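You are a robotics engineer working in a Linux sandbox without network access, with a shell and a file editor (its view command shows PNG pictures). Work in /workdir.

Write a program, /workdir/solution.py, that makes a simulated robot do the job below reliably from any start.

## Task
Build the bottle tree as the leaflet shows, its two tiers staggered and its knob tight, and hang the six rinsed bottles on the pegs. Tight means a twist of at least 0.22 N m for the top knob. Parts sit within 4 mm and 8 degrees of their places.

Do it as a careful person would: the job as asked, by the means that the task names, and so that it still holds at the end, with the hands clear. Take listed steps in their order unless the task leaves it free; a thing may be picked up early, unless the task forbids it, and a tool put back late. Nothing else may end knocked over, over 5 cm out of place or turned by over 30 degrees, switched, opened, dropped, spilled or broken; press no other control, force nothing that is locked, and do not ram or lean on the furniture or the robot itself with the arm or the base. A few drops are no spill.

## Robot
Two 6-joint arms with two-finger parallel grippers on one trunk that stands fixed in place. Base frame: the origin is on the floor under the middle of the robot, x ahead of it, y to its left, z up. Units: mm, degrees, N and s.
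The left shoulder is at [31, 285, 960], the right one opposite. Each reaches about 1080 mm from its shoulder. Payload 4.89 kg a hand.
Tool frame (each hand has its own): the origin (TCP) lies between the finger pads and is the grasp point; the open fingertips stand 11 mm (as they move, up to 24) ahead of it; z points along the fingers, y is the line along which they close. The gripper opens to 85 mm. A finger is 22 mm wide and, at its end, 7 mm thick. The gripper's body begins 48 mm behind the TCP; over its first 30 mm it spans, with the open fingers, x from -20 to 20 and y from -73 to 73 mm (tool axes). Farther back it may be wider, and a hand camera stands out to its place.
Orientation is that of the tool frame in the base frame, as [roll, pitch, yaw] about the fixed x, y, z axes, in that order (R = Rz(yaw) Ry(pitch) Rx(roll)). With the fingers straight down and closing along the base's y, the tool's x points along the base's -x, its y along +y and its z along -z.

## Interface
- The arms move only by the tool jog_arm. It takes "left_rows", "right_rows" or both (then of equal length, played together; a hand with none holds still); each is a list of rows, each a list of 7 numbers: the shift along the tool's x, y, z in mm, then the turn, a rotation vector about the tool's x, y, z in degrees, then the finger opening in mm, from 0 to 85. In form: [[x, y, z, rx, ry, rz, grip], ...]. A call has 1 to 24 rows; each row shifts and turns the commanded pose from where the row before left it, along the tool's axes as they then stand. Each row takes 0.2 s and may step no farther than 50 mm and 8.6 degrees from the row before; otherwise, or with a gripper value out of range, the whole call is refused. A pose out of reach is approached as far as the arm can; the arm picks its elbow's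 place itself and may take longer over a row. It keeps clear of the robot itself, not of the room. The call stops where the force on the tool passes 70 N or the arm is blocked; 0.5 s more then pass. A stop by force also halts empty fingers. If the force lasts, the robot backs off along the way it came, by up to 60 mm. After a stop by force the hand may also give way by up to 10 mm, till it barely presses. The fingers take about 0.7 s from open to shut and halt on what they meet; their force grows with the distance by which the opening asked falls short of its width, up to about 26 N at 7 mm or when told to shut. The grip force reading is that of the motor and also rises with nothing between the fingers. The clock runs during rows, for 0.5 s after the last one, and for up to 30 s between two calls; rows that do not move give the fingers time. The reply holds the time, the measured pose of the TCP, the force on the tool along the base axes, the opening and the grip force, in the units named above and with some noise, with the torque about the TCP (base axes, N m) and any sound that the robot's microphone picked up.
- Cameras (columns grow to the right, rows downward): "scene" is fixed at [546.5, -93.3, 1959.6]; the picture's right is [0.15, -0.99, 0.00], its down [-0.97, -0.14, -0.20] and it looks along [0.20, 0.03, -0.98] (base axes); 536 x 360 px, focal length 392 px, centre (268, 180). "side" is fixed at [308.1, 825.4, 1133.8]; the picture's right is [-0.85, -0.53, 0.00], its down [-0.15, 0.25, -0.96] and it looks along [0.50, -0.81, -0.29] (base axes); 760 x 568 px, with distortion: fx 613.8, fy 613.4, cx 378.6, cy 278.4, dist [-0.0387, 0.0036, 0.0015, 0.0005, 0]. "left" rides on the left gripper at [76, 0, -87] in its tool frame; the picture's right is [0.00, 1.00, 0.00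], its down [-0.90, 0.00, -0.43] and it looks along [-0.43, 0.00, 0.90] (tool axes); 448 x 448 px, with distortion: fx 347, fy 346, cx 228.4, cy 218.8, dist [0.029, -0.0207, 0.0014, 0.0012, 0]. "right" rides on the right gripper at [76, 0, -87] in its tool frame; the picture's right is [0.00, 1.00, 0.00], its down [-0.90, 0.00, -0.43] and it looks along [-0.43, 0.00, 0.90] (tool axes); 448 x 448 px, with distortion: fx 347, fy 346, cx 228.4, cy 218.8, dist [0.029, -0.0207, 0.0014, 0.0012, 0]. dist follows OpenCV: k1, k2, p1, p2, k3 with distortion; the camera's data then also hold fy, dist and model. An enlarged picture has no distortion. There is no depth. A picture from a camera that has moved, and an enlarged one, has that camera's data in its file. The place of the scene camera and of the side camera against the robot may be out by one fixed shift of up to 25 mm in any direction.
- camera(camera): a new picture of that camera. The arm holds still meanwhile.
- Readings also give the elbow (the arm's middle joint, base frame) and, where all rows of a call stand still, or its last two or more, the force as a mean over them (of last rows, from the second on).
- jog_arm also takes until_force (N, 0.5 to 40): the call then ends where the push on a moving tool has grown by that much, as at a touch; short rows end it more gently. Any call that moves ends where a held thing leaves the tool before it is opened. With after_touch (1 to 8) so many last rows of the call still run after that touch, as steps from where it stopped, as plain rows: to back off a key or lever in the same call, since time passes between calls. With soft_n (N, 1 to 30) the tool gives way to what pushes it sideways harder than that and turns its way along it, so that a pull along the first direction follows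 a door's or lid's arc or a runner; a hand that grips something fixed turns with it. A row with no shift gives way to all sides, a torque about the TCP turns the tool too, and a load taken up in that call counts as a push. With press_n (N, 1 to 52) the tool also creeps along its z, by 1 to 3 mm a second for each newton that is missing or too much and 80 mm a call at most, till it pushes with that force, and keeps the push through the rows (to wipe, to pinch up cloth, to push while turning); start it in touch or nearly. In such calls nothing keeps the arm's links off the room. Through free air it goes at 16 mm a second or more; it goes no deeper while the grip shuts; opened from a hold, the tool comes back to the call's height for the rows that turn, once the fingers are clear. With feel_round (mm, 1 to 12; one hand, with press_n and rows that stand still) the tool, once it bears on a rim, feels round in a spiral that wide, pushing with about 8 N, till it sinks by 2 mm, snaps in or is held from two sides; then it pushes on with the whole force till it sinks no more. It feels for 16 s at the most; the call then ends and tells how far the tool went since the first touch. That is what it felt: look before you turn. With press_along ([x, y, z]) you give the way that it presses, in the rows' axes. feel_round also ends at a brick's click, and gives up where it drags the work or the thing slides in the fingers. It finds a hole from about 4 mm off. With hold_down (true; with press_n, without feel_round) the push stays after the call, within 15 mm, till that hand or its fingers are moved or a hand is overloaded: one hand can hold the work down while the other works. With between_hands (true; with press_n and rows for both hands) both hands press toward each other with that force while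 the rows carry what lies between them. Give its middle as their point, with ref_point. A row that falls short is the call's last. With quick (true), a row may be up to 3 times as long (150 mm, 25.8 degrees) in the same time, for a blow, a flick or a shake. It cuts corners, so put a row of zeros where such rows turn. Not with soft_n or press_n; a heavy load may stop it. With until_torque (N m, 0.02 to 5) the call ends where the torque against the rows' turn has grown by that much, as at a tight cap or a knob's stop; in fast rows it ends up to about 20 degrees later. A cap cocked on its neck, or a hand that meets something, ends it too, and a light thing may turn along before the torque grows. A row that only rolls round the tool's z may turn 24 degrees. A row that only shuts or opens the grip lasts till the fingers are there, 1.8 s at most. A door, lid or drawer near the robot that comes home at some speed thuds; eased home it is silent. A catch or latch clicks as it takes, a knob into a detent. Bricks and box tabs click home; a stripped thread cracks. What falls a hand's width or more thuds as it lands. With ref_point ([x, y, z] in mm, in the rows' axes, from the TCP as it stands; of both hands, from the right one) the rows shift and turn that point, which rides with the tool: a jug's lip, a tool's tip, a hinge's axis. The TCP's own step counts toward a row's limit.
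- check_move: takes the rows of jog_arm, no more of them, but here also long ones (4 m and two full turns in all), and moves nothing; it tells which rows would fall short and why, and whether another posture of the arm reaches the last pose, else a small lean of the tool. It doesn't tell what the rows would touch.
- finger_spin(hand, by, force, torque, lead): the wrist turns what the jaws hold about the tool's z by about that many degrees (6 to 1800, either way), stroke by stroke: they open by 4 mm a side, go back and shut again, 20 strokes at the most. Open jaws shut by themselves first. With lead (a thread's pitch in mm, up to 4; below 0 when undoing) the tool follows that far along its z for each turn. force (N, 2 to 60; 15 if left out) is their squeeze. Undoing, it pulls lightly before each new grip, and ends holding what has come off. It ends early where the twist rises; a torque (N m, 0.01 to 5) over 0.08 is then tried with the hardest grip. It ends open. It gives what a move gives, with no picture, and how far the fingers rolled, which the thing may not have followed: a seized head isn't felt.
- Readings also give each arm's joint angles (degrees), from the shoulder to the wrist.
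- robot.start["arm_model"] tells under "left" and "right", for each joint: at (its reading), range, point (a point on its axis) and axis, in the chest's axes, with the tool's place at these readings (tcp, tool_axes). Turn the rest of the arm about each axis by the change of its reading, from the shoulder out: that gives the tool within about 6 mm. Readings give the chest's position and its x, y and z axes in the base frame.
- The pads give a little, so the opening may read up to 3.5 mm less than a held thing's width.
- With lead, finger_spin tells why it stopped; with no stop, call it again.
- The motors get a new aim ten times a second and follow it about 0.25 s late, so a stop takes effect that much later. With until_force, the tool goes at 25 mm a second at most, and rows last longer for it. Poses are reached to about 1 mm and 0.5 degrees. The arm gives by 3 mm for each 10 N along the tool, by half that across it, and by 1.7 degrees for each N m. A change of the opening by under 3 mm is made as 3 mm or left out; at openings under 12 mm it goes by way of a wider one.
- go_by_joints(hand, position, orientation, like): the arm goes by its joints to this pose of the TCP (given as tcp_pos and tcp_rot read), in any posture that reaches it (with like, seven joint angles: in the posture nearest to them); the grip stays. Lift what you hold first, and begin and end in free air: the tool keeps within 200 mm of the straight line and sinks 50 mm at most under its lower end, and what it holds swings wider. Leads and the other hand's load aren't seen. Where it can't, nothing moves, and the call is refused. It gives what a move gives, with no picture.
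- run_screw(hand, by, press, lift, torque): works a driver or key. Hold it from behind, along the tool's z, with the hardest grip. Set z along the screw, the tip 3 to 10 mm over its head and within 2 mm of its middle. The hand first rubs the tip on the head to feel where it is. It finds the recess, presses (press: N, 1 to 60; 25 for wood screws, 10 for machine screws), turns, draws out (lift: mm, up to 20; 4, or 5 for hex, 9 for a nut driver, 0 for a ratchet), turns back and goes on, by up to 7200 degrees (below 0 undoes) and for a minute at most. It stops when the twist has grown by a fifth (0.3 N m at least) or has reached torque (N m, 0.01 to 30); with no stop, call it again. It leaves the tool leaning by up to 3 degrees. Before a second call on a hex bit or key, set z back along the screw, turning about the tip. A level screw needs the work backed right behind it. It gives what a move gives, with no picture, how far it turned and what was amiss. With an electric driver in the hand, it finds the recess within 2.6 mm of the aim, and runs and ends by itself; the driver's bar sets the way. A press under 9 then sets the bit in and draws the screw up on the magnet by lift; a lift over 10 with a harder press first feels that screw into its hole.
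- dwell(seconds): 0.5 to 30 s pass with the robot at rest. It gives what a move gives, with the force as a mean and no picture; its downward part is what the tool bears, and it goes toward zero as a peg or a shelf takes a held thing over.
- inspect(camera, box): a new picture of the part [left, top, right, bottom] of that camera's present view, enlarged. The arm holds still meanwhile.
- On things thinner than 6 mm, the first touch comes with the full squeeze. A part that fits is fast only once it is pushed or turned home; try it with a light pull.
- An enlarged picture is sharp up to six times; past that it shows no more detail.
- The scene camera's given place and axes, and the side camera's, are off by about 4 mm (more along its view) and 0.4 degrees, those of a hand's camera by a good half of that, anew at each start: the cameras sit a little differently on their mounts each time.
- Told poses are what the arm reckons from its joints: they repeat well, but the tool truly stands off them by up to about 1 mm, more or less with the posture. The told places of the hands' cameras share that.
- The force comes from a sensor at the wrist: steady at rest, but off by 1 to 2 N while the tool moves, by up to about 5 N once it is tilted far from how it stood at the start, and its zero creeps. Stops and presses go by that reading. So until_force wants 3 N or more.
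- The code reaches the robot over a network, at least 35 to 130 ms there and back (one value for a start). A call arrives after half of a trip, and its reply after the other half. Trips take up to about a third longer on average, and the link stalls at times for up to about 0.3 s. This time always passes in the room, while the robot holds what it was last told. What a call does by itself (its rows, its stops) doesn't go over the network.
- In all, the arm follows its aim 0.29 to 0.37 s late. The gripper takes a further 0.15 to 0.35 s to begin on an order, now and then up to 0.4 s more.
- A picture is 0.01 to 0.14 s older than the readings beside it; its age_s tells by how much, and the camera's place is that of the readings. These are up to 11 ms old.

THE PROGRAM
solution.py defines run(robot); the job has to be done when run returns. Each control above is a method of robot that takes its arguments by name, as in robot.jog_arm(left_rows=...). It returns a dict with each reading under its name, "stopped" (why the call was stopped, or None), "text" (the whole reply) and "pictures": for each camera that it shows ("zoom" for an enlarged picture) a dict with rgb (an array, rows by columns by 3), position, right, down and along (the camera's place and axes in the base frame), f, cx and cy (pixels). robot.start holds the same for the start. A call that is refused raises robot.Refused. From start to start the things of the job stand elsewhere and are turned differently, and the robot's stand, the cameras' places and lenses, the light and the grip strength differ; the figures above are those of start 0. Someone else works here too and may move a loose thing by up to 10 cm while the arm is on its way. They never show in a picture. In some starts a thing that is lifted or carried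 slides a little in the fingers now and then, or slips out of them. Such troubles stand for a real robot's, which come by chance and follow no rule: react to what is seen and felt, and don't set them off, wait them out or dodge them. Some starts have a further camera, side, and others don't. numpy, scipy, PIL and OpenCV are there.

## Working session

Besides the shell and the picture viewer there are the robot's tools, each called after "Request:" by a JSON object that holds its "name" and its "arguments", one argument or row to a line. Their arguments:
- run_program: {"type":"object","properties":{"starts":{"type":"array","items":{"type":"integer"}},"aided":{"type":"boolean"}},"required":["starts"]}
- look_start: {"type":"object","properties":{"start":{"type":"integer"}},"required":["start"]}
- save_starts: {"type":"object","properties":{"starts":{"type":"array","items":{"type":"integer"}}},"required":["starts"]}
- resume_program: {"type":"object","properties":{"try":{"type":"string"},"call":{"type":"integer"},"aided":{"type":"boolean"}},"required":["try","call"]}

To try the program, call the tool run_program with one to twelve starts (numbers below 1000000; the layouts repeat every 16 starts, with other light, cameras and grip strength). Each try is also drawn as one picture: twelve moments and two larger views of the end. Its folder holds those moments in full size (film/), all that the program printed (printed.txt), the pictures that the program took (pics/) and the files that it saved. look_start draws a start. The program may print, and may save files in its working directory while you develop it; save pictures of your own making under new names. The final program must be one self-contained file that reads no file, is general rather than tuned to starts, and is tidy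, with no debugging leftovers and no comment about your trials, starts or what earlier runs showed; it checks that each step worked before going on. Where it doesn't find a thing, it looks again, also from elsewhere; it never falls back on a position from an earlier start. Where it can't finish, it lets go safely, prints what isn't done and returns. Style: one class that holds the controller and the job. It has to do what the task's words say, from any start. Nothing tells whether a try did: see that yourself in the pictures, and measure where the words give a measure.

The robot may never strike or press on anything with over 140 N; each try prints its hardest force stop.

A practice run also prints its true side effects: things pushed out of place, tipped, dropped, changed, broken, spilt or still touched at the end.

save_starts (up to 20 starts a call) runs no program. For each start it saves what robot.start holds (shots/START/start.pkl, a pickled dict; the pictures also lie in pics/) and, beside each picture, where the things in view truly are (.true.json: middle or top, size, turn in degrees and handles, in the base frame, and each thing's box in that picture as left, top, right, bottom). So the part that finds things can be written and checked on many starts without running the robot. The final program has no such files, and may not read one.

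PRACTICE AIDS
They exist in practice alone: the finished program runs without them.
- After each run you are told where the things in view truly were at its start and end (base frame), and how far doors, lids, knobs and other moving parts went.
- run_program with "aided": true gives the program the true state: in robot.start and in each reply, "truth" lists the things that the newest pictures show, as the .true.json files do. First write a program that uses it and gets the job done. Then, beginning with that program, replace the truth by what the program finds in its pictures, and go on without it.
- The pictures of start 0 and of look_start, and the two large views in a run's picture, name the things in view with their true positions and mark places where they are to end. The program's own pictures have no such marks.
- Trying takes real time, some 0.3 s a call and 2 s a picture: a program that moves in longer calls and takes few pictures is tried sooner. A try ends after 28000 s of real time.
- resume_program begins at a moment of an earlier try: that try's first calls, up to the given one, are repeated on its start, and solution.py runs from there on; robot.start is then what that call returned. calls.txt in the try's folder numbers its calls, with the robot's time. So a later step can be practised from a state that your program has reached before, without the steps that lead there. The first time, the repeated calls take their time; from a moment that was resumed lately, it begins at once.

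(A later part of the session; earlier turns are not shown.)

View /workdir/runs/002_start0/pics/001_zoom.png

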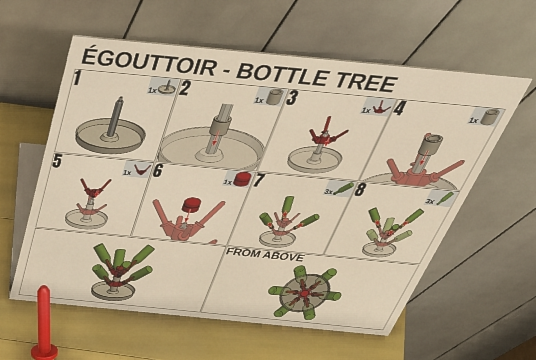

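View /workdir/runs/002_start0/pics/002_zoom.png

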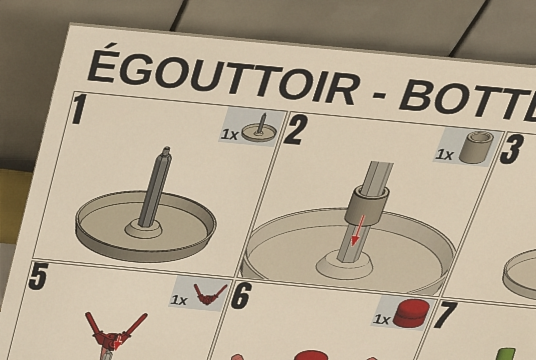

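View /workdir/runs/002_start0/pics/003_zoom.png

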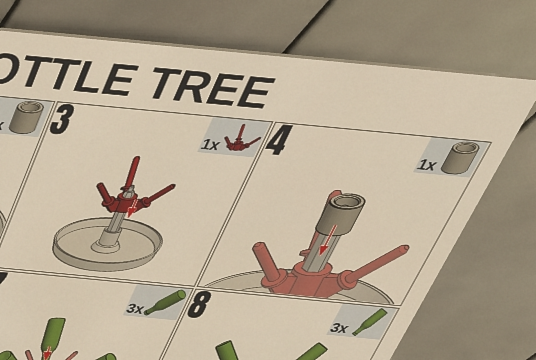

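View /workdir/runs/002_start0/pics/004_zoom.png

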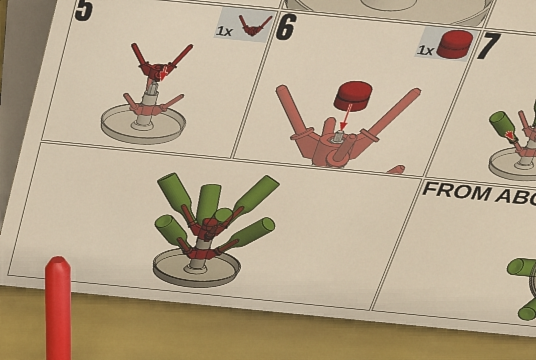

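View /workdir/runs/002_start0/pics/005_zoom.png

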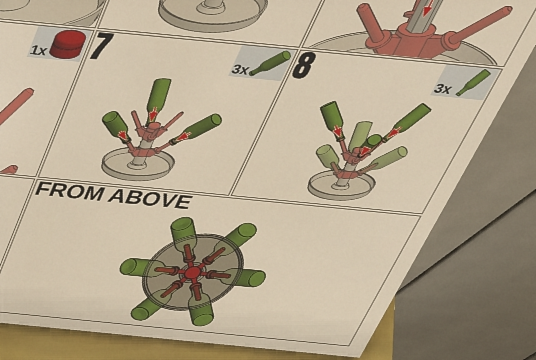

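View /workdir/runs/002_start0/pics/007_zoom.png

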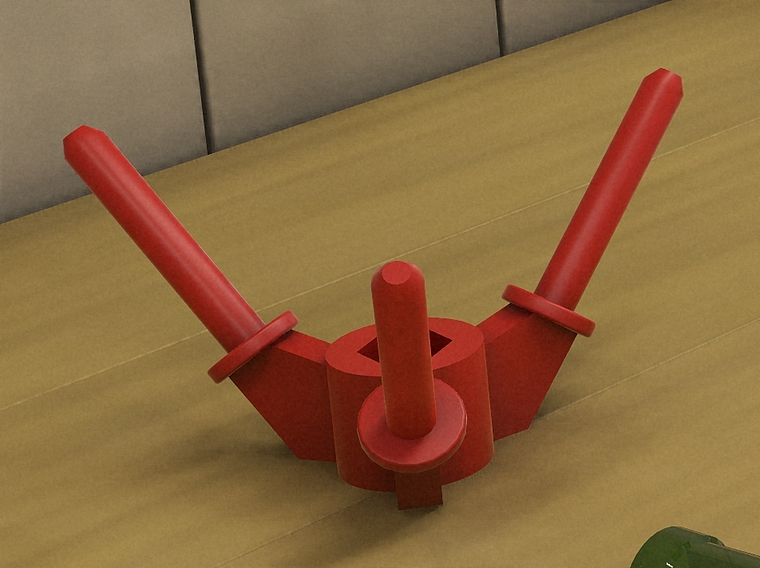

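View /workdir/runs/002_start0/pics/008_zoom.png

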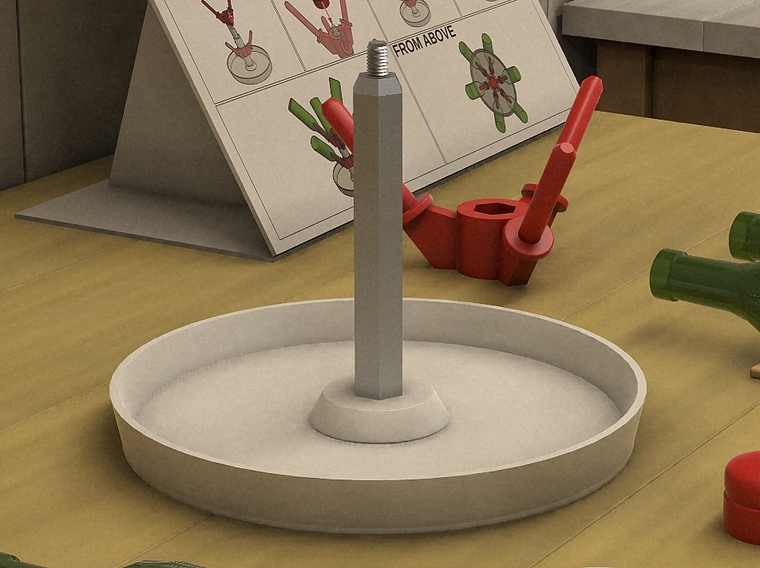

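View /workdir/runs/002_start0/pics/009_zoom.png

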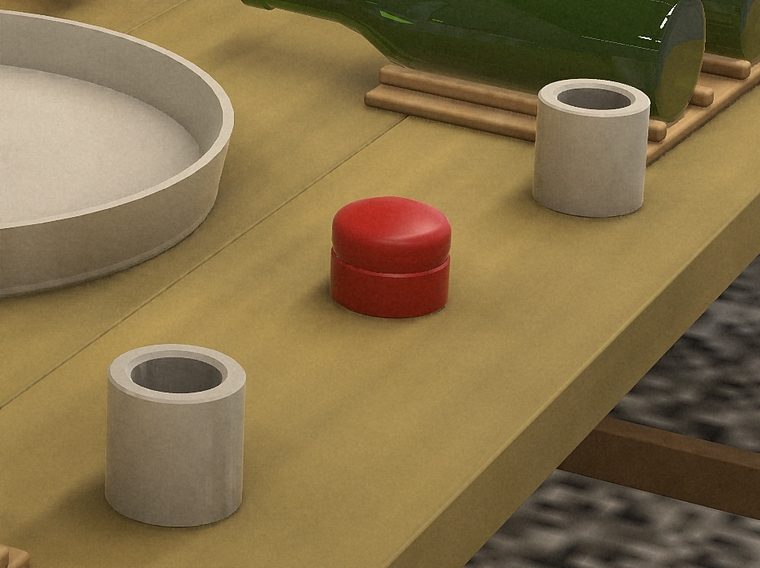

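View /workdir/runs/002_start0/pics/010_zoom.png

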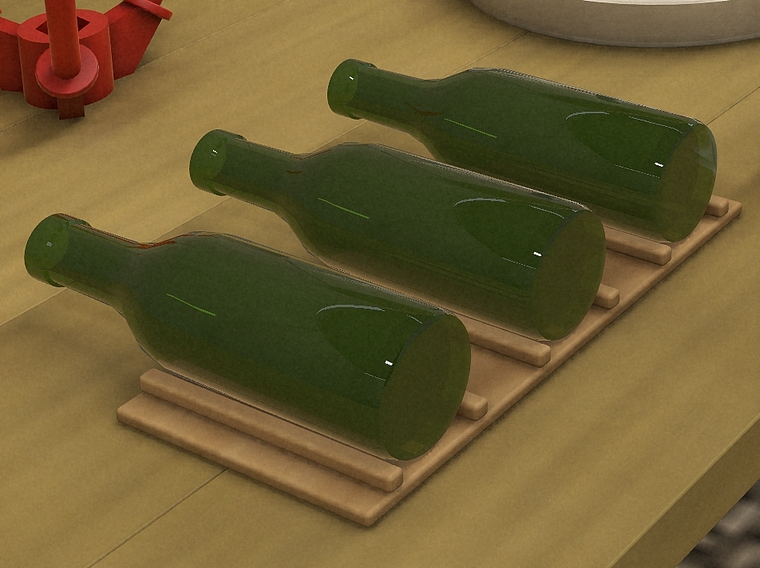

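View /workdir/runs/002_start0/pics/011_zoom.png

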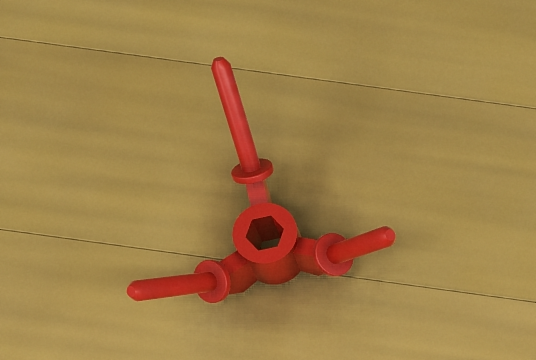

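View /workdir/runs/002_start0/pics/012_zoom.png

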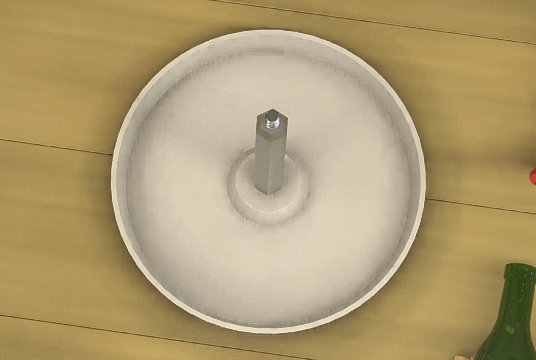

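```bash
cd /workdir && cat > lay.py <<'E'
import pickle, json, numpy as np, cv2, glob
ims=[]
for s in range(16):
    st=pickle.load(open(f'shots/{s}/start.pkl','rb'))
    print('==',s,list(st['pictures']),st['left_tcp_pos'],st['left_tcp_rot'],st['right_tcp_pos'],st['right_tcp_rot'],st['chest position'])
    p=st['pictures']['scene']; print('  scene',p['position'],p['along'],p['f'],p['rgb'].shape)
    T=json.load(open(f'shots/{s}/pics/000_scene.true.json'))['things']
    for t in T: print('   ',t['name'][:14].ljust(14),t['centre'],t['size'],t['yaw'])
    ims.append(cv2.resize(p['rgb'][:,:,::-1],(536,360)))
for k in range(2):
    m=np.vstack([np.hstack(ims[k*8+i*2:k*8+i*2+2]) for i in range(4)])
    cv2.imwrite(f'/tmp/m{k}.png',m)
E
python3 lay.py
```

```text
== 0 ['scene', 'right', 'left', 'side'] [628.8, 161.0, 1043.8] [179.9, -0.1, 180.0] [519.1, -211.6, 1094.4] [-180.0, 0.0, 179.9] [0.0, -0.0, 959.9]
  scene [ 546.5  -93.3 1959.6] [ 0.1967  0.0291 -0.98  ] 392.0 (360, 536, 3)
    bottle tree ba [888.0, -59.0, 834.0] [250.0, 250.0, 188.0] -86.0
    spacer sleeve  [680.0, 115.0, 760.0] [40.0, 40.0, 40.0] -6.0
    peg tier       [1047.0, 222.0, 789.0] [155.0, 176.0, 98.0] -99.0
    small wine bot [787.0, 395.0, 773.0] [54.0, 54.0, 190.0] -89.0
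    small wine bot [789.0, 307.0, 773.0] [54.0, 54.0, 190.0] -89.0
    small wine bot [790.0, 219.0, 773.0] [54.0, 54.0, 190.0] -89.0
    spacer sleeve  [662.0, -176.0, 760.0] [40.0, 40.0, 40.0] 74.0
    peg tier       [973.0, -342.0, 789.0] [155.0, 176.0, 98.0] -97.0
    small wine bot [749.0, -261.0, 773.0] [54.0, 54.0, 190.0] -93.0
    small wine bot [744.0, -349.0, 773.0] [54.0, 54.0, 190.0] -93.0
    small wine bot [740.0, -437.0, 773.0] [54.0, 54.0, 190.0] -93.0
    top knob       [687.0, -55.0, 756.0] [40.0, 40.0, 33.0] -125.0
    bottle cradle  [751.0, 304.0, 746.0] [256.0, 120.0, 13.0] -89.0
    bottle cradle  [706.0, -349.0, 746.0] [256.0, 120.0, 13.0] -93.0
== 1 ['scene', 'right', 'left', 'side'] [529.1, 185.7, 1003.8] [179.9, 0.0, -179.8] [689.8, -410.3, 1073.2] [-179.9, 0.0, 179.9] [0.0, 0.1, 960.1]
  scene [ 487.9  -70.4 1877.4] [ 0.2438  0.024  -0.9695] 402.7 (360, 536, 3)
    bottle tree ba [880.0, -64.0, 834.0] [250.0, 250.0, 188.0] -83.0
    spacer sleeve  [667.0, 99.0, 760.0] [40.0, 40.0, 40.0] -128.0
    peg tier       [1067.0, 205.0, 789.0] [155.0, 176.0, 98.0] 97.0
    small wine bot [739.0, 371.0, 773.0] [54.0, 54.0, 190.0] -84.0
    small wine bot [748.0, 283.0, 773.0] [54.0, 54.0, 190.0] -84.0
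    small wine bot [756.0, 196.0, 773.0] [54.0, 54.0, 190.0] -84.0
    spacer sleeve  [661.0, -125.0, 760.0] [40.0, 40.0, 40.0] 110.0
    peg tier       [949.0, -353.0, 789.0] [155.0, 176.0, 98.0] -93.0
    small wine bot [753.0, -260.0, 773.0] [54.0, 54.0, 190.0] -90.0
    small wine bot [753.0, -348.0, 773.0] [54.0, 54.0, 190.0] -90.0
    small wine bot [753.0, -436.0, 773.0] [54.0, 54.0, 190.0] -90.0
    top knob       [652.0, -39.0, 756.0] [40.0, 40.0, 33.0] 10.0
    bottle cradle  [710.0, 277.0, 746.0] [256.0, 120.0, 13.0] -84.0
    bottle cradle  [715.0, -350.0, 746.0] [256.0, 120.0, 13.0] -90.0
== 2 ['scene', 'right', 'left', 'side'] [565.6, 181.9, 1090.2] [180.0, 0.0, -180.0] [567.4, -247.5, 1055.0] [-179.9, 0.0, 179.9] [0.1, -0.1, 960.1]
  scene [ 455.1 -248.7 1908.6] [ 0.3154  0.1571 -0.9358] 386.3 (360, 536, 3)
    bottle tree ba [866.0, -71.0, 834.0] [250.0, 250.0, 188.0] -93.0
    spacer sleeve  [666.0, 73.0, 760.0] [40.0, 40.0, 40.0] -60.0
    peg tier       [1010.0, 248.0, 789.0] [155.0, 176.0, 98.0] 63.0
    small wine bot [749.0, 368.0, 773.0] [54.0, 54.0, 190.0] -95.0
    small wine bot [741.0, 280.0, 773.0] [54.0, 54.0, 190.0] -95.0
    small wine bot [733.0, 192.0, 773.0] [54.0, 54.0, 190.0] -95.0
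    spacer sleeve  [677.0, -113.0, 760.0] [40.0, 40.0, 40.0] -118.0
    peg tier       [961.0, -367.0, 789.0] [155.0, 176.0, 98.0] -108.0
    small wine bot [741.0, -278.0, 773.0] [54.0, 54.0, 190.0] -93.0
    small wine bot [736.0, -366.0, 773.0] [54.0, 54.0, 190.0] -93.0
    small wine bot [731.0, -454.0, 773.0] [54.0, 54.0, 190.0] -93.0
    top knob       [684.0, -28.0, 756.0] [40.0, 40.0, 33.0] -131.0
    bottle cradle  [698.0, -366.0, 746.0] [256.0, 120.0, 13.0] -93.0
    bottle cradle  [703.0, 281.0, 746.0] [256.0, 120.0, 13.0] -95.0
== 3 ['scene', 'right', 'left', 'side'] [641.9, 224.6, 994.9] [-180.0, 0.0, 180.0] [578.4, -296.4, 1089.7] [180.0, 0.0, 179.9] [-0.1, -0.0, 960.0]
  scene [ 572.7   82.8 1936.8] [ 0.1884 -0.0816 -0.9787] 311.4 (360, 536, 3)
    bottle tree ba [874.0, -5.0, 834.0] [250.0, 250.0, 188.0] -85.0
    spacer sleeve  [697.0, 107.0, 760.0] [40.0, 40.0, 40.0] 13.0
    peg tier       [1005.0, 264.0, 789.0] [155.0, 176.0, 98.0] 51.0
    small wine bot [735.0, 391.0, 773.0] [54.0, 54.0, 190.0] -87.0
    small wine bot [741.0, 303.0, 773.0] [54.0, 54.0, 190.0] -87.0
    small wine bot [746.0, 216.0, 773.0] [54.0, 54.0, 190.0] -87.0
    spacer sleeve  [663.0, -73.0, 760.0] [40.0, 40.0, 40.0] -52.0
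    peg tier       [956.0, -320.0, 789.0] [155.0, 176.0, 98.0] -84.0
    small wine bot [734.0, -205.0, 773.0] [54.0, 54.0, 190.0] -90.0
    small wine bot [733.0, -293.0, 773.0] [54.0, 54.0, 190.0] -90.0
    small wine bot [732.0, -381.0, 773.0] [54.0, 54.0, 190.0] -90.0
    top knob       [685.0, 25.0, 756.0] [40.0, 40.0, 33.0] -121.0
    bottle cradle  [703.0, 299.0, 746.0] [256.0, 120.0, 13.0] -87.0
    bottle cradle  [695.0, -295.0, 746.0] [256.0, 120.0, 13.0] -90.0
== 4 ['scene', 'right', 'left', 'side'] [663.0, 314.3, 1091.5] [-179.9, 0.1, 180.0] [571.7, -198.6, 1039.8] [180.0, 0.0, -180.0] [0.1, 0.0, 960.0]
  scene [ 474.4 -130.9 1865.7] [ 0.2705  0.1238 -0.9547] 389.9 (360, 536, 3)
    bottle tree ba [881.0, 15.0, 834.0] [250.0, 250.0, 188.0] -85.0
    spacer sleeve  [666.0, 83.0, 760.0] [40.0, 40.0, 40.0] -11.0
    peg tier       [1010.0, 305.0, 789.0] [155.0, 176.0, 98.0] 103.0
    small wine bot [751.0, 397.0, 773.0] [54.0, 54.0, 190.0] -94.0
    small wine bot [744.0, 310.0, 773.0] [54.0, 54.0, 190.0] -94.0
    small wine bot [737.0, 222.0, 773.0] [54.0, 54.0, 190.0] -94.0
    spacer sleeve  [654.0, -118.0, 760.0] [40.0, 40.0, 40.0] -93.0
    peg tier       [946.0, -307.0, 789.0] [155.0, 176.0, 98.0] -87.0
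    small wine bot [741.0, -239.0, 773.0] [54.0, 54.0, 190.0] -89.0
    small wine bot [742.0, -327.0, 773.0] [54.0, 54.0, 190.0] -89.0
    small wine bot [742.0, -415.0, 773.0] [54.0, 54.0, 190.0] -89.0
    top knob       [668.0, 8.0, 756.0] [40.0, 40.0, 33.0] -132.0
    bottle cradle  [704.0, -330.0, 746.0] [256.0, 120.0, 13.0] -89.0
    bottle cradle  [706.0, 310.0, 746.0] [256.0, 120.0, 13.0] -94.0
== 5 ['scene', 'right', 'left', 'side'] [590.8, 304.0, 1005.3] [180.0, 0.0, -180.0] [598.5, -190.3, 1092.4] [180.0, 0.0, -180.0] [-0.1, -0.1, 960.0]
  scene [ 560.6  278.1 1872.6] [ 0.2051 -0.3059 -0.9297] 324.6 (360, 536, 3)
    bottle tree ba [865.0, 1.0, 834.0] [250.0, 250.0, 188.0] -93.0
    spacer sleeve  [669.0, 101.0, 760.0] [40.0, 40.0, 40.0] -81.0
    peg tier       [968.0, 269.0, 789.0] [155.0, 176.0, 98.0] -91.0
    small wine bot [735.0, 396.0, 773.0] [54.0, 54.0, 190.0] -92.0
    small wine bot [732.0, 308.0, 773.0] [54.0, 54.0, 190.0] -92.0
    small wine bot [730.0, 220.0, 773.0] [54.0, 54.0, 190.0] -92.0
    spacer sleeve  [683.0, -73.0, 760.0] [40.0, 40.0, 40.0] 25.0
    peg tier       [982.0, -275.0, 789.0] [155.0, 176.0, 98.0] -70.0
    small wine bot [746.0, -243.0, 773.0] [54.0, 54.0, 190.0] -94.0
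    small wine bot [740.0, -331.0, 773.0] [54.0, 54.0, 190.0] -94.0
    small wine bot [733.0, -418.0, 773.0] [54.0, 54.0, 190.0] -94.0
    top knob       [665.0, 4.0, 756.0] [40.0, 40.0, 33.0] -52.0
    bottle cradle  [694.0, 307.0, 746.0] [256.0, 120.0, 13.0] -92.0
    bottle cradle  [701.0, -330.0, 746.0] [256.0, 120.0, 13.0] -94.0
== 6 ['scene', 'right', 'left', 'side'] [598.6, 233.2, 1034.5] [-180.0, 0.0, 179.9] [638.7, -289.6, 1072.5] [-180.0, -0.1, 180.0] [0.0, 0.0, 959.8]
  scene [ 560.4  231.4 1867.8] [ 0.2615 -0.2722 -0.926 ] 343.9 (360, 536, 3)
    bottle tree ba [886.0, -44.0, 834.0] [250.0, 250.0, 188.0] -172.0
    spacer sleeve  [683.0, 61.0, 760.0] [40.0, 40.0, 40.0] -85.0
    peg tier       [1072.0, 231.0, 789.0] [155.0, 176.0, 98.0] 37.0
    small wine bot [759.0, 345.0, 773.0] [54.0, 54.0, 190.0] -87.0
    small wine bot [763.0, 257.0, 773.0] [54.0, 54.0, 190.0] -87.0
    small wine bot [767.0, 169.0, 773.0] [54.0, 54.0, 190.0] -87.0
    spacer sleeve  [659.0, -126.0, 760.0] [40.0, 40.0, 40.0] -167.0
    peg tier       [942.0, -377.0, 789.0] [155.0, 176.0, 98.0] -88.0
    small wine bot [737.0, -250.0, 773.0] [54.0, 54.0, 190.0] -89.0
    small wine bot [737.0, -338.0, 773.0] [54.0, 54.0, 190.0] -89.0
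    small wine bot [738.0, -426.0, 773.0] [54.0, 54.0, 190.0] -89.0
    top knob       [653.0, -39.0, 756.0] [40.0, 40.0, 33.0] -119.0
    bottle cradle  [726.0, 253.0, 746.0] [256.0, 120.0, 13.0] -87.0
    bottle cradle  [699.0, -340.0, 746.0] [256.0, 120.0, 13.0] -89.0
== 7 ['scene', 'right', 'left', 'side'] [582.5, 215.1, 998.9] [180.0, 0.1, -180.0] [522.2, -203.5, 1026.8] [180.0, 0.0, 179.9] [0.1, -0.3, 960.1]
  scene [ 505.7 -360.2 1879.8] [ 0.3322  0.1998 -0.9218] 400.2 (360, 536, 3)
    bottle tree ba [873.0, -34.0, 834.0] [250.0, 250.0, 188.0] -95.0
    spacer sleeve  [674.0, 36.0, 760.0] [40.0, 40.0, 40.0] 136.0
    peg tier       [1096.0, 236.0, 789.0] [155.0, 176.0, 98.0] 35.0
    small wine bot [780.0, 378.0, 773.0] [54.0, 54.0, 190.0] -96.0
    small wine bot [771.0, 290.0, 773.0] [54.0, 54.0, 190.0] -96.0
    small wine bot [763.0, 203.0, 773.0] [54.0, 54.0, 190.0] -96.0
    spacer sleeve  [654.0, -182.0, 760.0] [40.0, 40.0, 40.0] -46.0
    peg tier       [935.0, -319.0, 789.0] [155.0, 176.0, 98.0] -90.0
    small wine bot [733.0, -279.0, 773.0] [54.0, 54.0, 190.0] -89.0
    small wine bot [735.0, -367.0, 773.0] [54.0, 54.0, 190.0] -89.0
    small wine bot [736.0, -455.0, 773.0] [54.0, 54.0, 190.0] -89.0
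    top knob       [685.0, -94.0, 756.0] [40.0, 40.0, 33.0] -94.0
    bottle cradle  [733.0, 292.0, 746.0] [256.0, 120.0, 13.0] -96.0
    bottle cradle  [697.0, -370.0, 746.0] [256.0, 120.0, 13.0] -89.0
== 8 ['scene', 'right', 'left', 'side'] [668.8, 155.8, 1023.9] [180.0, 0.0, 179.9] [592.1, -293.9, 1067.9] [-180.0, 0.0, 180.0] [-0.1, 0.1, 960.2]
  scene [ 553.8  155.4 1909.9] [ 0.2712 -0.234  -0.9337] 357.5 (360, 536, 3)
    bottle tree ba [878.0, -39.0, 834.0] [250.0, 250.0, 188.0] -173.0
    spacer sleeve  [689.0, 75.0, 760.0] [40.0, 40.0, 40.0] -41.0
    peg tier       [1077.0, 239.0, 789.0] [155.0, 176.0, 98.0] -17.0
    small wine bot [740.0, 382.0, 773.0] [54.0, 54.0, 190.0] -78.0
    small wine bot [758.0, 296.0, 773.0] [54.0, 54.0, 190.0] -78.0
    small wine bot [776.0, 210.0, 773.0] [54.0, 54.0, 190.0] -78.0
    spacer sleeve  [665.0, -220.0, 760.0] [40.0, 40.0, 40.0] 97.0
    peg tier       [991.0, -332.0, 789.0] [155.0, 176.0, 98.0] -163.0
    small wine bot [754.0, -307.0, 773.0] [54.0, 54.0, 190.0] -92.0
    small wine bot [751.0, -395.0, 773.0] [54.0, 54.0, 190.0] -92.0
    small wine bot [747.0, -483.0, 773.0] [54.0, 54.0, 190.0] -92.0
    top knob       [692.0, -29.0, 756.0] [40.0, 40.0, 33.0] 35.0
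    bottle cradle  [721.0, 286.0, 746.0] [256.0, 120.0, 13.0] -78.0
    bottle cradle  [712.0, -396.0, 746.0] [256.0, 120.0, 13.0] -92.0
== 9 ['scene', 'right', 'left', 'side'] [534.2, 169.4, 1091.9] [180.0, 0.0, -180.0] [561.1, -287.2, 1035.8] [180.0, 0.0, 180.0] [-0.0, 0.0, 960.3]
  scene [ 573.7 -405.1 1867.3] [ 0.2818  0.2355 -0.9301] 387.6 (360, 536, 3)
    bottle tree ba [849.0, -66.0, 834.0] [250.0, 250.0, 188.0] 1.0
    spacer sleeve  [666.0, 74.0, 760.0] [40.0, 40.0, 40.0] -31.0
    peg tier       [1056.0, 240.0, 789.0] [155.0, 176.0, 98.0] 21.0
    small wine bot [766.0, 376.0, 773.0] [54.0, 54.0, 190.0] -89.0
    small wine bot [767.0, 288.0, 773.0] [54.0, 54.0, 190.0] -89.0
    small wine bot [769.0, 200.0, 773.0] [54.0, 54.0, 190.0] -89.0
    spacer sleeve  [666.0, -166.0, 760.0] [40.0, 40.0, 40.0] -74.0
    peg tier       [960.0, -374.0, 789.0] [155.0, 176.0, 98.0] 2.0
    small wine bot [729.0, -259.0, 773.0] [54.0, 54.0, 190.0] -86.0
    small wine bot [735.0, -346.0, 773.0] [54.0, 54.0, 190.0] -86.0
    small wine bot [741.0, -434.0, 773.0] [54.0, 54.0, 190.0] -86.0
    top knob       [662.0, -55.0, 756.0] [40.0, 40.0, 33.0] -79.0
    bottle cradle  [697.0, -351.0, 746.0] [256.0, 120.0, 13.0] -86.0
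    bottle cradle  [730.0, 286.0, 746.0] [256.0, 120.0, 13.0] -89.0
== 10 ['scene', 'right', 'left', 'side'] [621.5, 298.4, 1015.9] [180.0, 0.0, -180.0] [676.8, -366.7, 1009.6] [-179.9, 0.1, 180.0] [0.1, 0.1, 960.1]
  scene [ 509.8 -221.3 1873.6] [ 0.2318  0.1751 -0.9569] 329.9 (360, 536, 3)
    bottle tree ba [866.0, -6.0, 834.0] [250.0, 250.0, 188.0] -92.0
    spacer sleeve  [660.0, 85.0, 760.0] [40.0, 40.0, 40.0] 152.0
    peg tier       [1132.0, 193.0, 789.0] [155.0, 176.0, 98.0] -20.0
    small wine bot [726.0, 421.0, 773.0] [54.0, 54.0, 190.0] -90.0
    small wine bot [725.0, 333.0, 773.0] [54.0, 54.0, 190.0] -90.0
    small wine bot [725.0, 245.0, 773.0] [54.0, 54.0, 190.0] -90.0
    spacer sleeve  [700.0, -155.0, 760.0] [40.0, 40.0, 40.0] 88.0
    peg tier       [935.0, -294.0, 789.0] [155.0, 176.0, 98.0] -90.0
    small wine bot [730.0, -235.0, 773.0] [54.0, 54.0, 190.0] -89.0
    small wine bot [732.0, -323.0, 773.0] [54.0, 54.0, 190.0] -89.0
    small wine bot [733.0, -411.0, 773.0] [54.0, 54.0, 190.0] -89.0
    top knob       [698.0, -51.0, 756.0] [40.0, 40.0, 33.0] -86.0
    bottle cradle  [694.0, -326.0, 746.0] [256.0, 120.0, 13.0] -89.0
    bottle cradle  [687.0, 331.0, 746.0] [256.0, 120.0, 13.0] -90.0
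== 11 ['scene', 'right', 'left', 'side'] [652.9, 162.3, 1050.9] [-180.0, 0.0, 180.0] [501.9, -249.8, 1084.0] [180.0, 0.0, 179.9] [0.2, 0.0, 959.9]
  scene [ 556.1 -198.9 1918.7] [ 0.1921  0.0885 -0.9774] 358.9 (360, 536, 3)
    bottle tree ba [901.0, -59.0, 834.0] [250.0, 250.0, 188.0] -79.0
    spacer sleeve  [705.0, 75.0, 760.0] [40.0, 40.0, 40.0] -87.0
    peg tier       [1008.0, 239.0, 789.0] [155.0, 176.0, 98.0] -149.0
    small wine bot [738.0, 371.0, 773.0] [54.0, 54.0, 190.0] -91.0
    small wine bot [737.0, 283.0, 773.0] [54.0, 54.0, 190.0] -91.0
    small wine bot [736.0, 195.0, 773.0] [54.0, 54.0, 190.0] -91.0
    spacer sleeve  [714.0, -188.0, 760.0] [40.0, 40.0, 40.0] 90.0
    peg tier       [935.0, -344.0, 789.0] [155.0, 176.0, 98.0] -90.0
    small wine bot [750.0, -296.0, 773.0] [54.0, 54.0, 190.0] -94.0
    small wine bot [744.0, -384.0, 773.0] [54.0, 54.0, 190.0] -94.0
    small wine bot [737.0, -471.0, 773.0] [54.0, 54.0, 190.0] -94.0
    top knob       [708.0, -65.0, 756.0] [40.0, 40.0, 33.0] -57.0
    bottle cradle  [699.0, 282.0, 746.0] [256.0, 120.0, 13.0] -91.0
    bottle cradle  [706.0, -383.0, 746.0] [256.0, 120.0, 13.0] -94.0
== 12 ['scene', 'right', 'left', 'side'] [670.5, 250.3, 988.5] [180.0, 0.0, 179.9] [697.9, -270.9, 1031.6] [180.0, 0.0, 180.0] [0.0, 0.0, 960.0]
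  scene [ 491.7  147.6 1924.2] [ 0.3342 -0.1386 -0.9322] 414.0 (360, 536, 3)
    bottle tree ba [881.0, 55.0, 834.0] [250.0, 250.0, 188.0] -99.0
    spacer sleeve  [666.0, 181.0, 760.0] [40.0, 40.0, 40.0] -92.0
    peg tier       [1024.0, 370.0, 789.0] [155.0, 176.0, 98.0] 38.0
    small wine bot [784.0, 456.0, 773.0] [54.0, 54.0, 190.0] -96.0
    small wine bot [774.0, 369.0, 773.0] [54.0, 54.0, 190.0] -96.0
    small wine bot [765.0, 281.0, 773.0] [54.0, 54.0, 190.0] -96.0
    spacer sleeve  [669.0, -66.0, 760.0] [40.0, 40.0, 40.0] 153.0
    peg tier       [951.0, -204.0, 789.0] [155.0, 176.0, 98.0] -178.0
    small wine bot [726.0, -195.0, 773.0] [54.0, 54.0, 190.0] -86.0
    small wine bot [732.0, -283.0, 773.0] [54.0, 54.0, 190.0] -86.0
    small wine bot [738.0, -371.0, 773.0] [54.0, 54.0, 190.0] -86.0
    top knob       [648.0, 33.0, 756.0] [40.0, 40.0, 33.0] 173.0
    bottle cradle  [736.0, 370.0, 746.0] [256.0, 120.0, 13.0] -96.0
    bottle cradle  [694.0, -288.0, 746.0] [256.0, 120.0, 13.0] -86.0
== 13 ['scene', 'right', 'left', 'side'] [557.2, 236.0, 1002.1] [-180.0, 0.0, -180.0] [532.7, -175.5, 998.4] [-179.9, 0.0, 179.8] [0.1, 0.1, 959.9]
  scene [ 495.1  375.3 1851.4] [ 0.2256 -0.2681 -0.9366] 293.2 (360, 536, 3)
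    bottle tree ba [820.0, 45.0, 834.0] [250.0, 250.0, 188.0] -85.0
    spacer sleeve  [641.0, 48.0, 760.0] [40.0, 40.0, 40.0] -176.0
    peg tier       [975.0, 381.0, 789.0] [155.0, 176.0, 98.0] -3.0
    small wine bot [739.0, 467.0, 773.0] [54.0, 54.0, 190.0] -84.0
    small wine bot [748.0, 380.0, 773.0] [54.0, 54.0, 190.0] -84.0
    small wine bot [756.0, 292.0, 773.0] [54.0, 54.0, 190.0] -84.0
    spacer sleeve  [642.0, -71.0, 760.0] [40.0, 40.0, 40.0] 0.0
    peg tier       [935.0, -244.0, 789.0] [155.0, 176.0, 98.0] -90.0
    small wine bot [732.0, -200.0, 773.0] [54.0, 54.0, 190.0] -92.0
    small wine bot [729.0, -288.0, 773.0] [54.0, 54.0, 190.0] -92.0
    small wine bot [726.0, -376.0, 773.0] [54.0, 54.0, 190.0] -92.0
    top knob       [1016.0, 91.0, 756.0] [40.0, 40.0, 33.0] 64.0
    bottle cradle  [691.0, -289.0, 746.0] [256.0, 120.0, 13.0] -92.0
    bottle cradle  [710.0, 374.0, 746.0] [256.0, 120.0, 13.0] -84.0
== 14 ['scene', 'right', 'left', 'side'] [697.4, 233.3, 991.8] [-180.0, 0.0, 180.0] [528.2, -188.6, 1092.7] [179.9, -0.2, 179.6] [-0.1, -0.0, 960.0]
  scene [ 527.2 -153.7 1896.7] [ 0.2524  0.15   -0.9559] 368.7 (360, 536, 3)
    bottle tree ba [862.0, 2.0, 834.0] [250.0, 250.0, 188.0] -87.0
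    spacer sleeve  [655.0, 141.0, 760.0] [40.0, 40.0, 40.0] -172.0
    peg tier       [1035.0, 294.0, 789.0] [155.0, 176.0, 98.0] -43.0
    small wine bot [763.0, 441.0, 773.0] [54.0, 54.0, 190.0] -88.0
    small wine bot [766.0, 353.0, 773.0] [54.0, 54.0, 190.0] -88.0
    small wine bot [769.0, 265.0, 773.0] [54.0, 54.0, 190.0] -88.0
    spacer sleeve  [671.0, -131.0, 760.0] [40.0, 40.0, 40.0] -99.0
    peg tier       [948.0, -263.0, 789.0] [155.0, 176.0, 98.0] -95.0
    small wine bot [735.0, -210.0, 773.0] [54.0, 54.0, 190.0] -86.0
    small wine bot [742.0, -297.0, 773.0] [54.0, 54.0, 190.0] -86.0
    small wine bot [749.0, -385.0, 773.0] [54.0, 54.0, 190.0] -86.0
    top knob       [686.0, -64.0, 756.0] [40.0, 40.0, 33.0] -134.0
    bottle cradle  [728.0, 349.0, 746.0] [256.0, 120.0, 13.0] -88.0
    bottle cradle  [704.0, -302.0, 746.0] [256.0, 120.0, 13.0] -86.0
== 15 ['scene', 'right', 'left', 'side'] [533.9, 170.3, 1092.8] [-179.9, 0.0, 180.0] [611.0, -360.1, 1091.1] [-179.8, 0.1, -180.0] [-0.1, 0.0, 960.1]
  scene [ 537.    77.3 1884.2] [ 0.2883 -0.1604 -0.944 ] 376.1 (360, 536, 3)
    bottle tree ba [879.0, -50.0, 834.0] [250.0, 250.0, 188.0] -92.0
    spacer sleeve  [671.0, -10.0, 760.0] [40.0, 40.0, 40.0] 56.0
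    peg tier       [999.0, 253.0, 789.0] [155.0, 176.0, 98.0] 116.0
    small wine bot [728.0, 324.0, 773.0] [54.0, 54.0, 190.0] -88.0
    small wine bot [731.0, 236.0, 773.0] [54.0, 54.0, 190.0] -88.0
    small wine bot [734.0, 148.0, 773.0] [54.0, 54.0, 190.0] -88.0
    spacer sleeve  [695.0, -123.0, 760.0] [40.0, 40.0, 40.0] -90.0
    peg tier       [969.0, -351.0, 789.0] [155.0, 176.0, 98.0] -12.0
    small wine bot [728.0, -269.0, 773.0] [54.0, 54.0, 190.0] -90.0
    small wine bot [727.0, -357.0, 773.0] [54.0, 54.0, 190.0] -90.0
    small wine bot [727.0, -445.0, 773.0] [54.0, 54.0, 190.0] -90.0
    top knob       [697.0, -191.0, 756.0] [40.0, 40.0, 33.0] -177.0
    bottle cradle  [689.0, -359.0, 746.0] [256.0, 120.0, 13.0] -90.0
    bottle cradle  [693.0, 232.0, 746.0] [256.0, 120.0, 13.0] -88.0
```

View /tmp/m0.png

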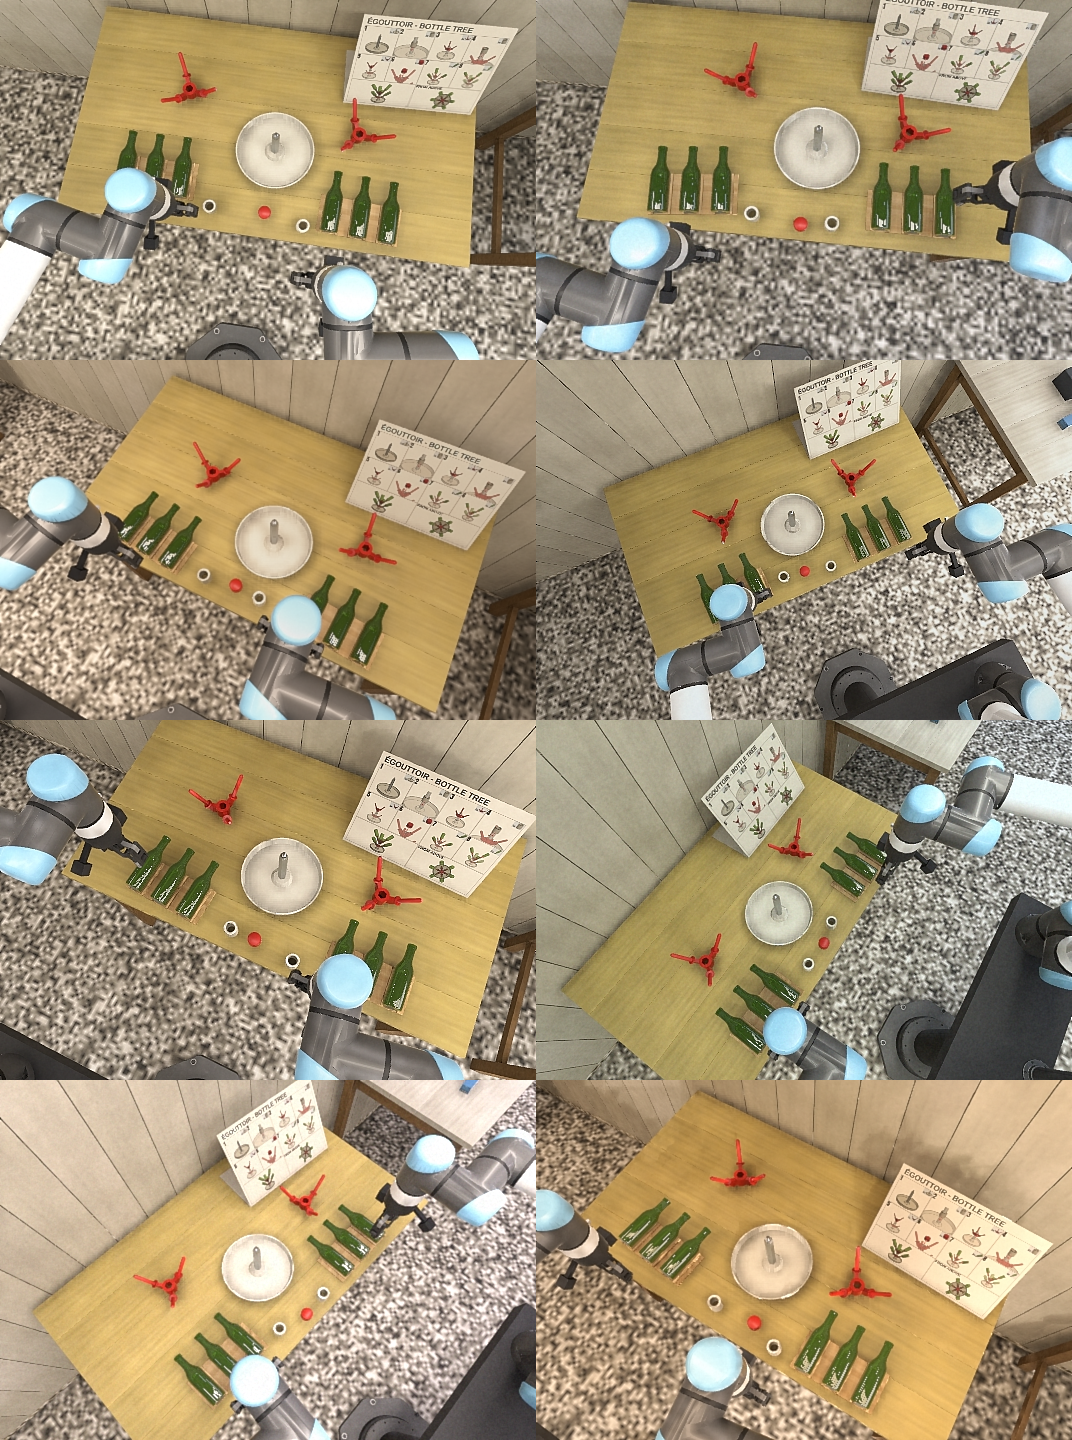

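View /tmp/m1.png

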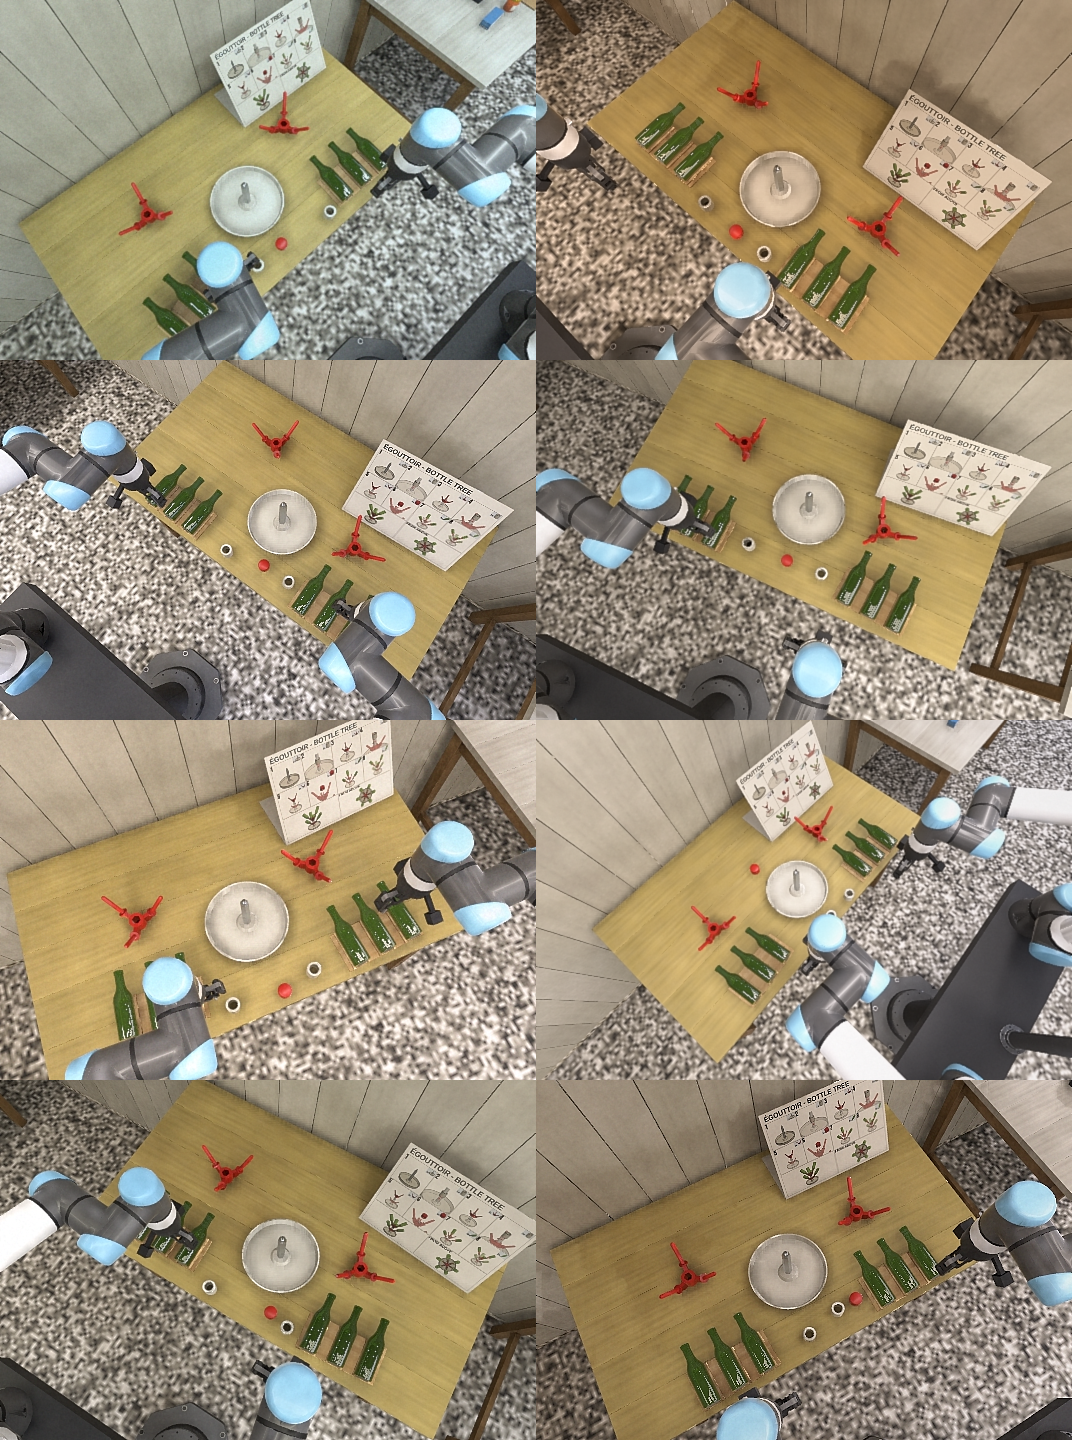

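```bash
mkdir -p /workdir/dev && cd /workdir/dev && cat > kin.py <<'E'
import numpy as np
from scipy.spatial.transform import Rotation as Rot
def unit(v):
    v=np.asarray(v,float); return v/np.linalg.norm(v,axis=-1,keepdims=True)
def fk_poe(m,q):
    R=np.array(m['tool_axes']).T; p=np.array(m['tcp'],float)
    for i in range(6,-1,-1):
        if i==2: continue
        A=Rot.from_rotvec(unit(m['axis'][i])*np.radians(q[i]-m['at'][i])).as_matrix(); c=np.array(m['point'][i])
        p=A@(p-c)+c; R=A@R
    return p+[0,0,960],R
L2,L3,D4,D5,D6=425.,392.,134.,100.,242.2
def ik(sg,p,R,flip=1):
    """vectorised; returns q (deg, 6), stretch"""
    p=np.asarray(p,float); z=R[...,2]; x=R[...,0]
    c=p-D6*z-np.array([60,420*sg,960.])
    r=np.hypot(c[...,0],c[...,1])
    a=np.arctan2(c[...,1],c[...,0])+sg*np.arcsin(np.clip(D4/r,-1,1))
    u=np.stack([np.cos(a),np.sin(a),0*a],-1); n=np.stack([-np.sin(a),np.cos(a),0*a],-1)
    w=flip*unit(np.cross(z,n))
    q5=flip*np.arccos(np.clip(-sg*(z*n).sum(-1),-1,1))
    e=c-D5*w; eu=(e*u).sum(-1); ez=e[...,2]; d=np.hypot(eu,ez)
    q3=np.arccos(np.clip((d*d-L2*L2-L3*L3)/(2*L2*L3),-1,1))
    q2=np.arctan2(eu,ez)-np.arctan2(L3*np.sin(q3),L2+L3*np.cos(q3))
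    phi=np.arctan2((w*u).sum(-1),w[...,2])
    q4=(q2+q3-phi+np.pi/2+np.radians(76.5))%(2*np.pi)-np.radians(76.5)
    q6=np.arctan2(sg*(np.cross(x,-w)*z).sum(-1),(x*-w).sum(-1))
    return np.degrees(np.stack([-sg*a,q2,q3,q4,q5,q6],-1)),d
if __name__=='__main__':
    import pickle
    st=pickle.load(open('../shots/0/start.pkl','rb'))
    rng=np.random.default_rng(0)
    for h,sg in(('left',1),('right',-1)):
        m=st['arm_model'][h]
        for k in range(5):
            q=np.array(m['at'])+(rng.uniform(-40,40,7) if k else 0); q[2]=0
            if k==4: q[5]=-50
            p,R=fk_poe(m,q)
            print(h,np.round(np.delete(q,2),1),np.round(ik(sg,p,R,np.sign(q[5]))[0],1))
E
python3 kin.py
```

```text
left [ 12.1  17.4  84.4 101.6  90.   12.1] [ 12.1  17.3  84.4 101.6  90.   12.1]
left [ 23.1  -1.1  45.7 126.7 123.1  20.6] [ 23.1  -1.1  45.7 126.7 123.1  20.6]
left [ 30.5  20.8 109.6  61.8 118.6 -25.2] [ 30.5  20.8 109.6  61.8 118.6 -25.2]
left [ 30.5  -8.6  87.7  85.6  83.9 -25.7] [ 30.5  -8.6  87.7  85.6  83.9 -25.7]
left [-17.9  31.   93.6  92.3 -50.   50.5] [-18.   31.   93.6  92.3 -50.   50.5]
right [ 9.  -0.4 97.5 97.2 90.   9.1] [ 9.  -0.4 97.5 97.1 90.   9.1]
right [ 23.9  11.7  88.6  68.  107.7  11.1] [ 23.9  11.7  88.6  67.9 107.7  11.1]
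right [ -6.1  -1.5 132.2  85.8  95.7  -5.2] [ -6.1  -1.5 132.2  85.7  95.7  -5.1]
right [ 16.6 -13.3 128.7  75.3  99.8 -24.2] [ 16.6 -13.3 128.7  75.3  99.8 -24.2]
right [ 35.7  22.6 127.6  61.8 -50.  -18.9] [ 35.6  22.6 127.6  61.8 -50.  -18.9]
```

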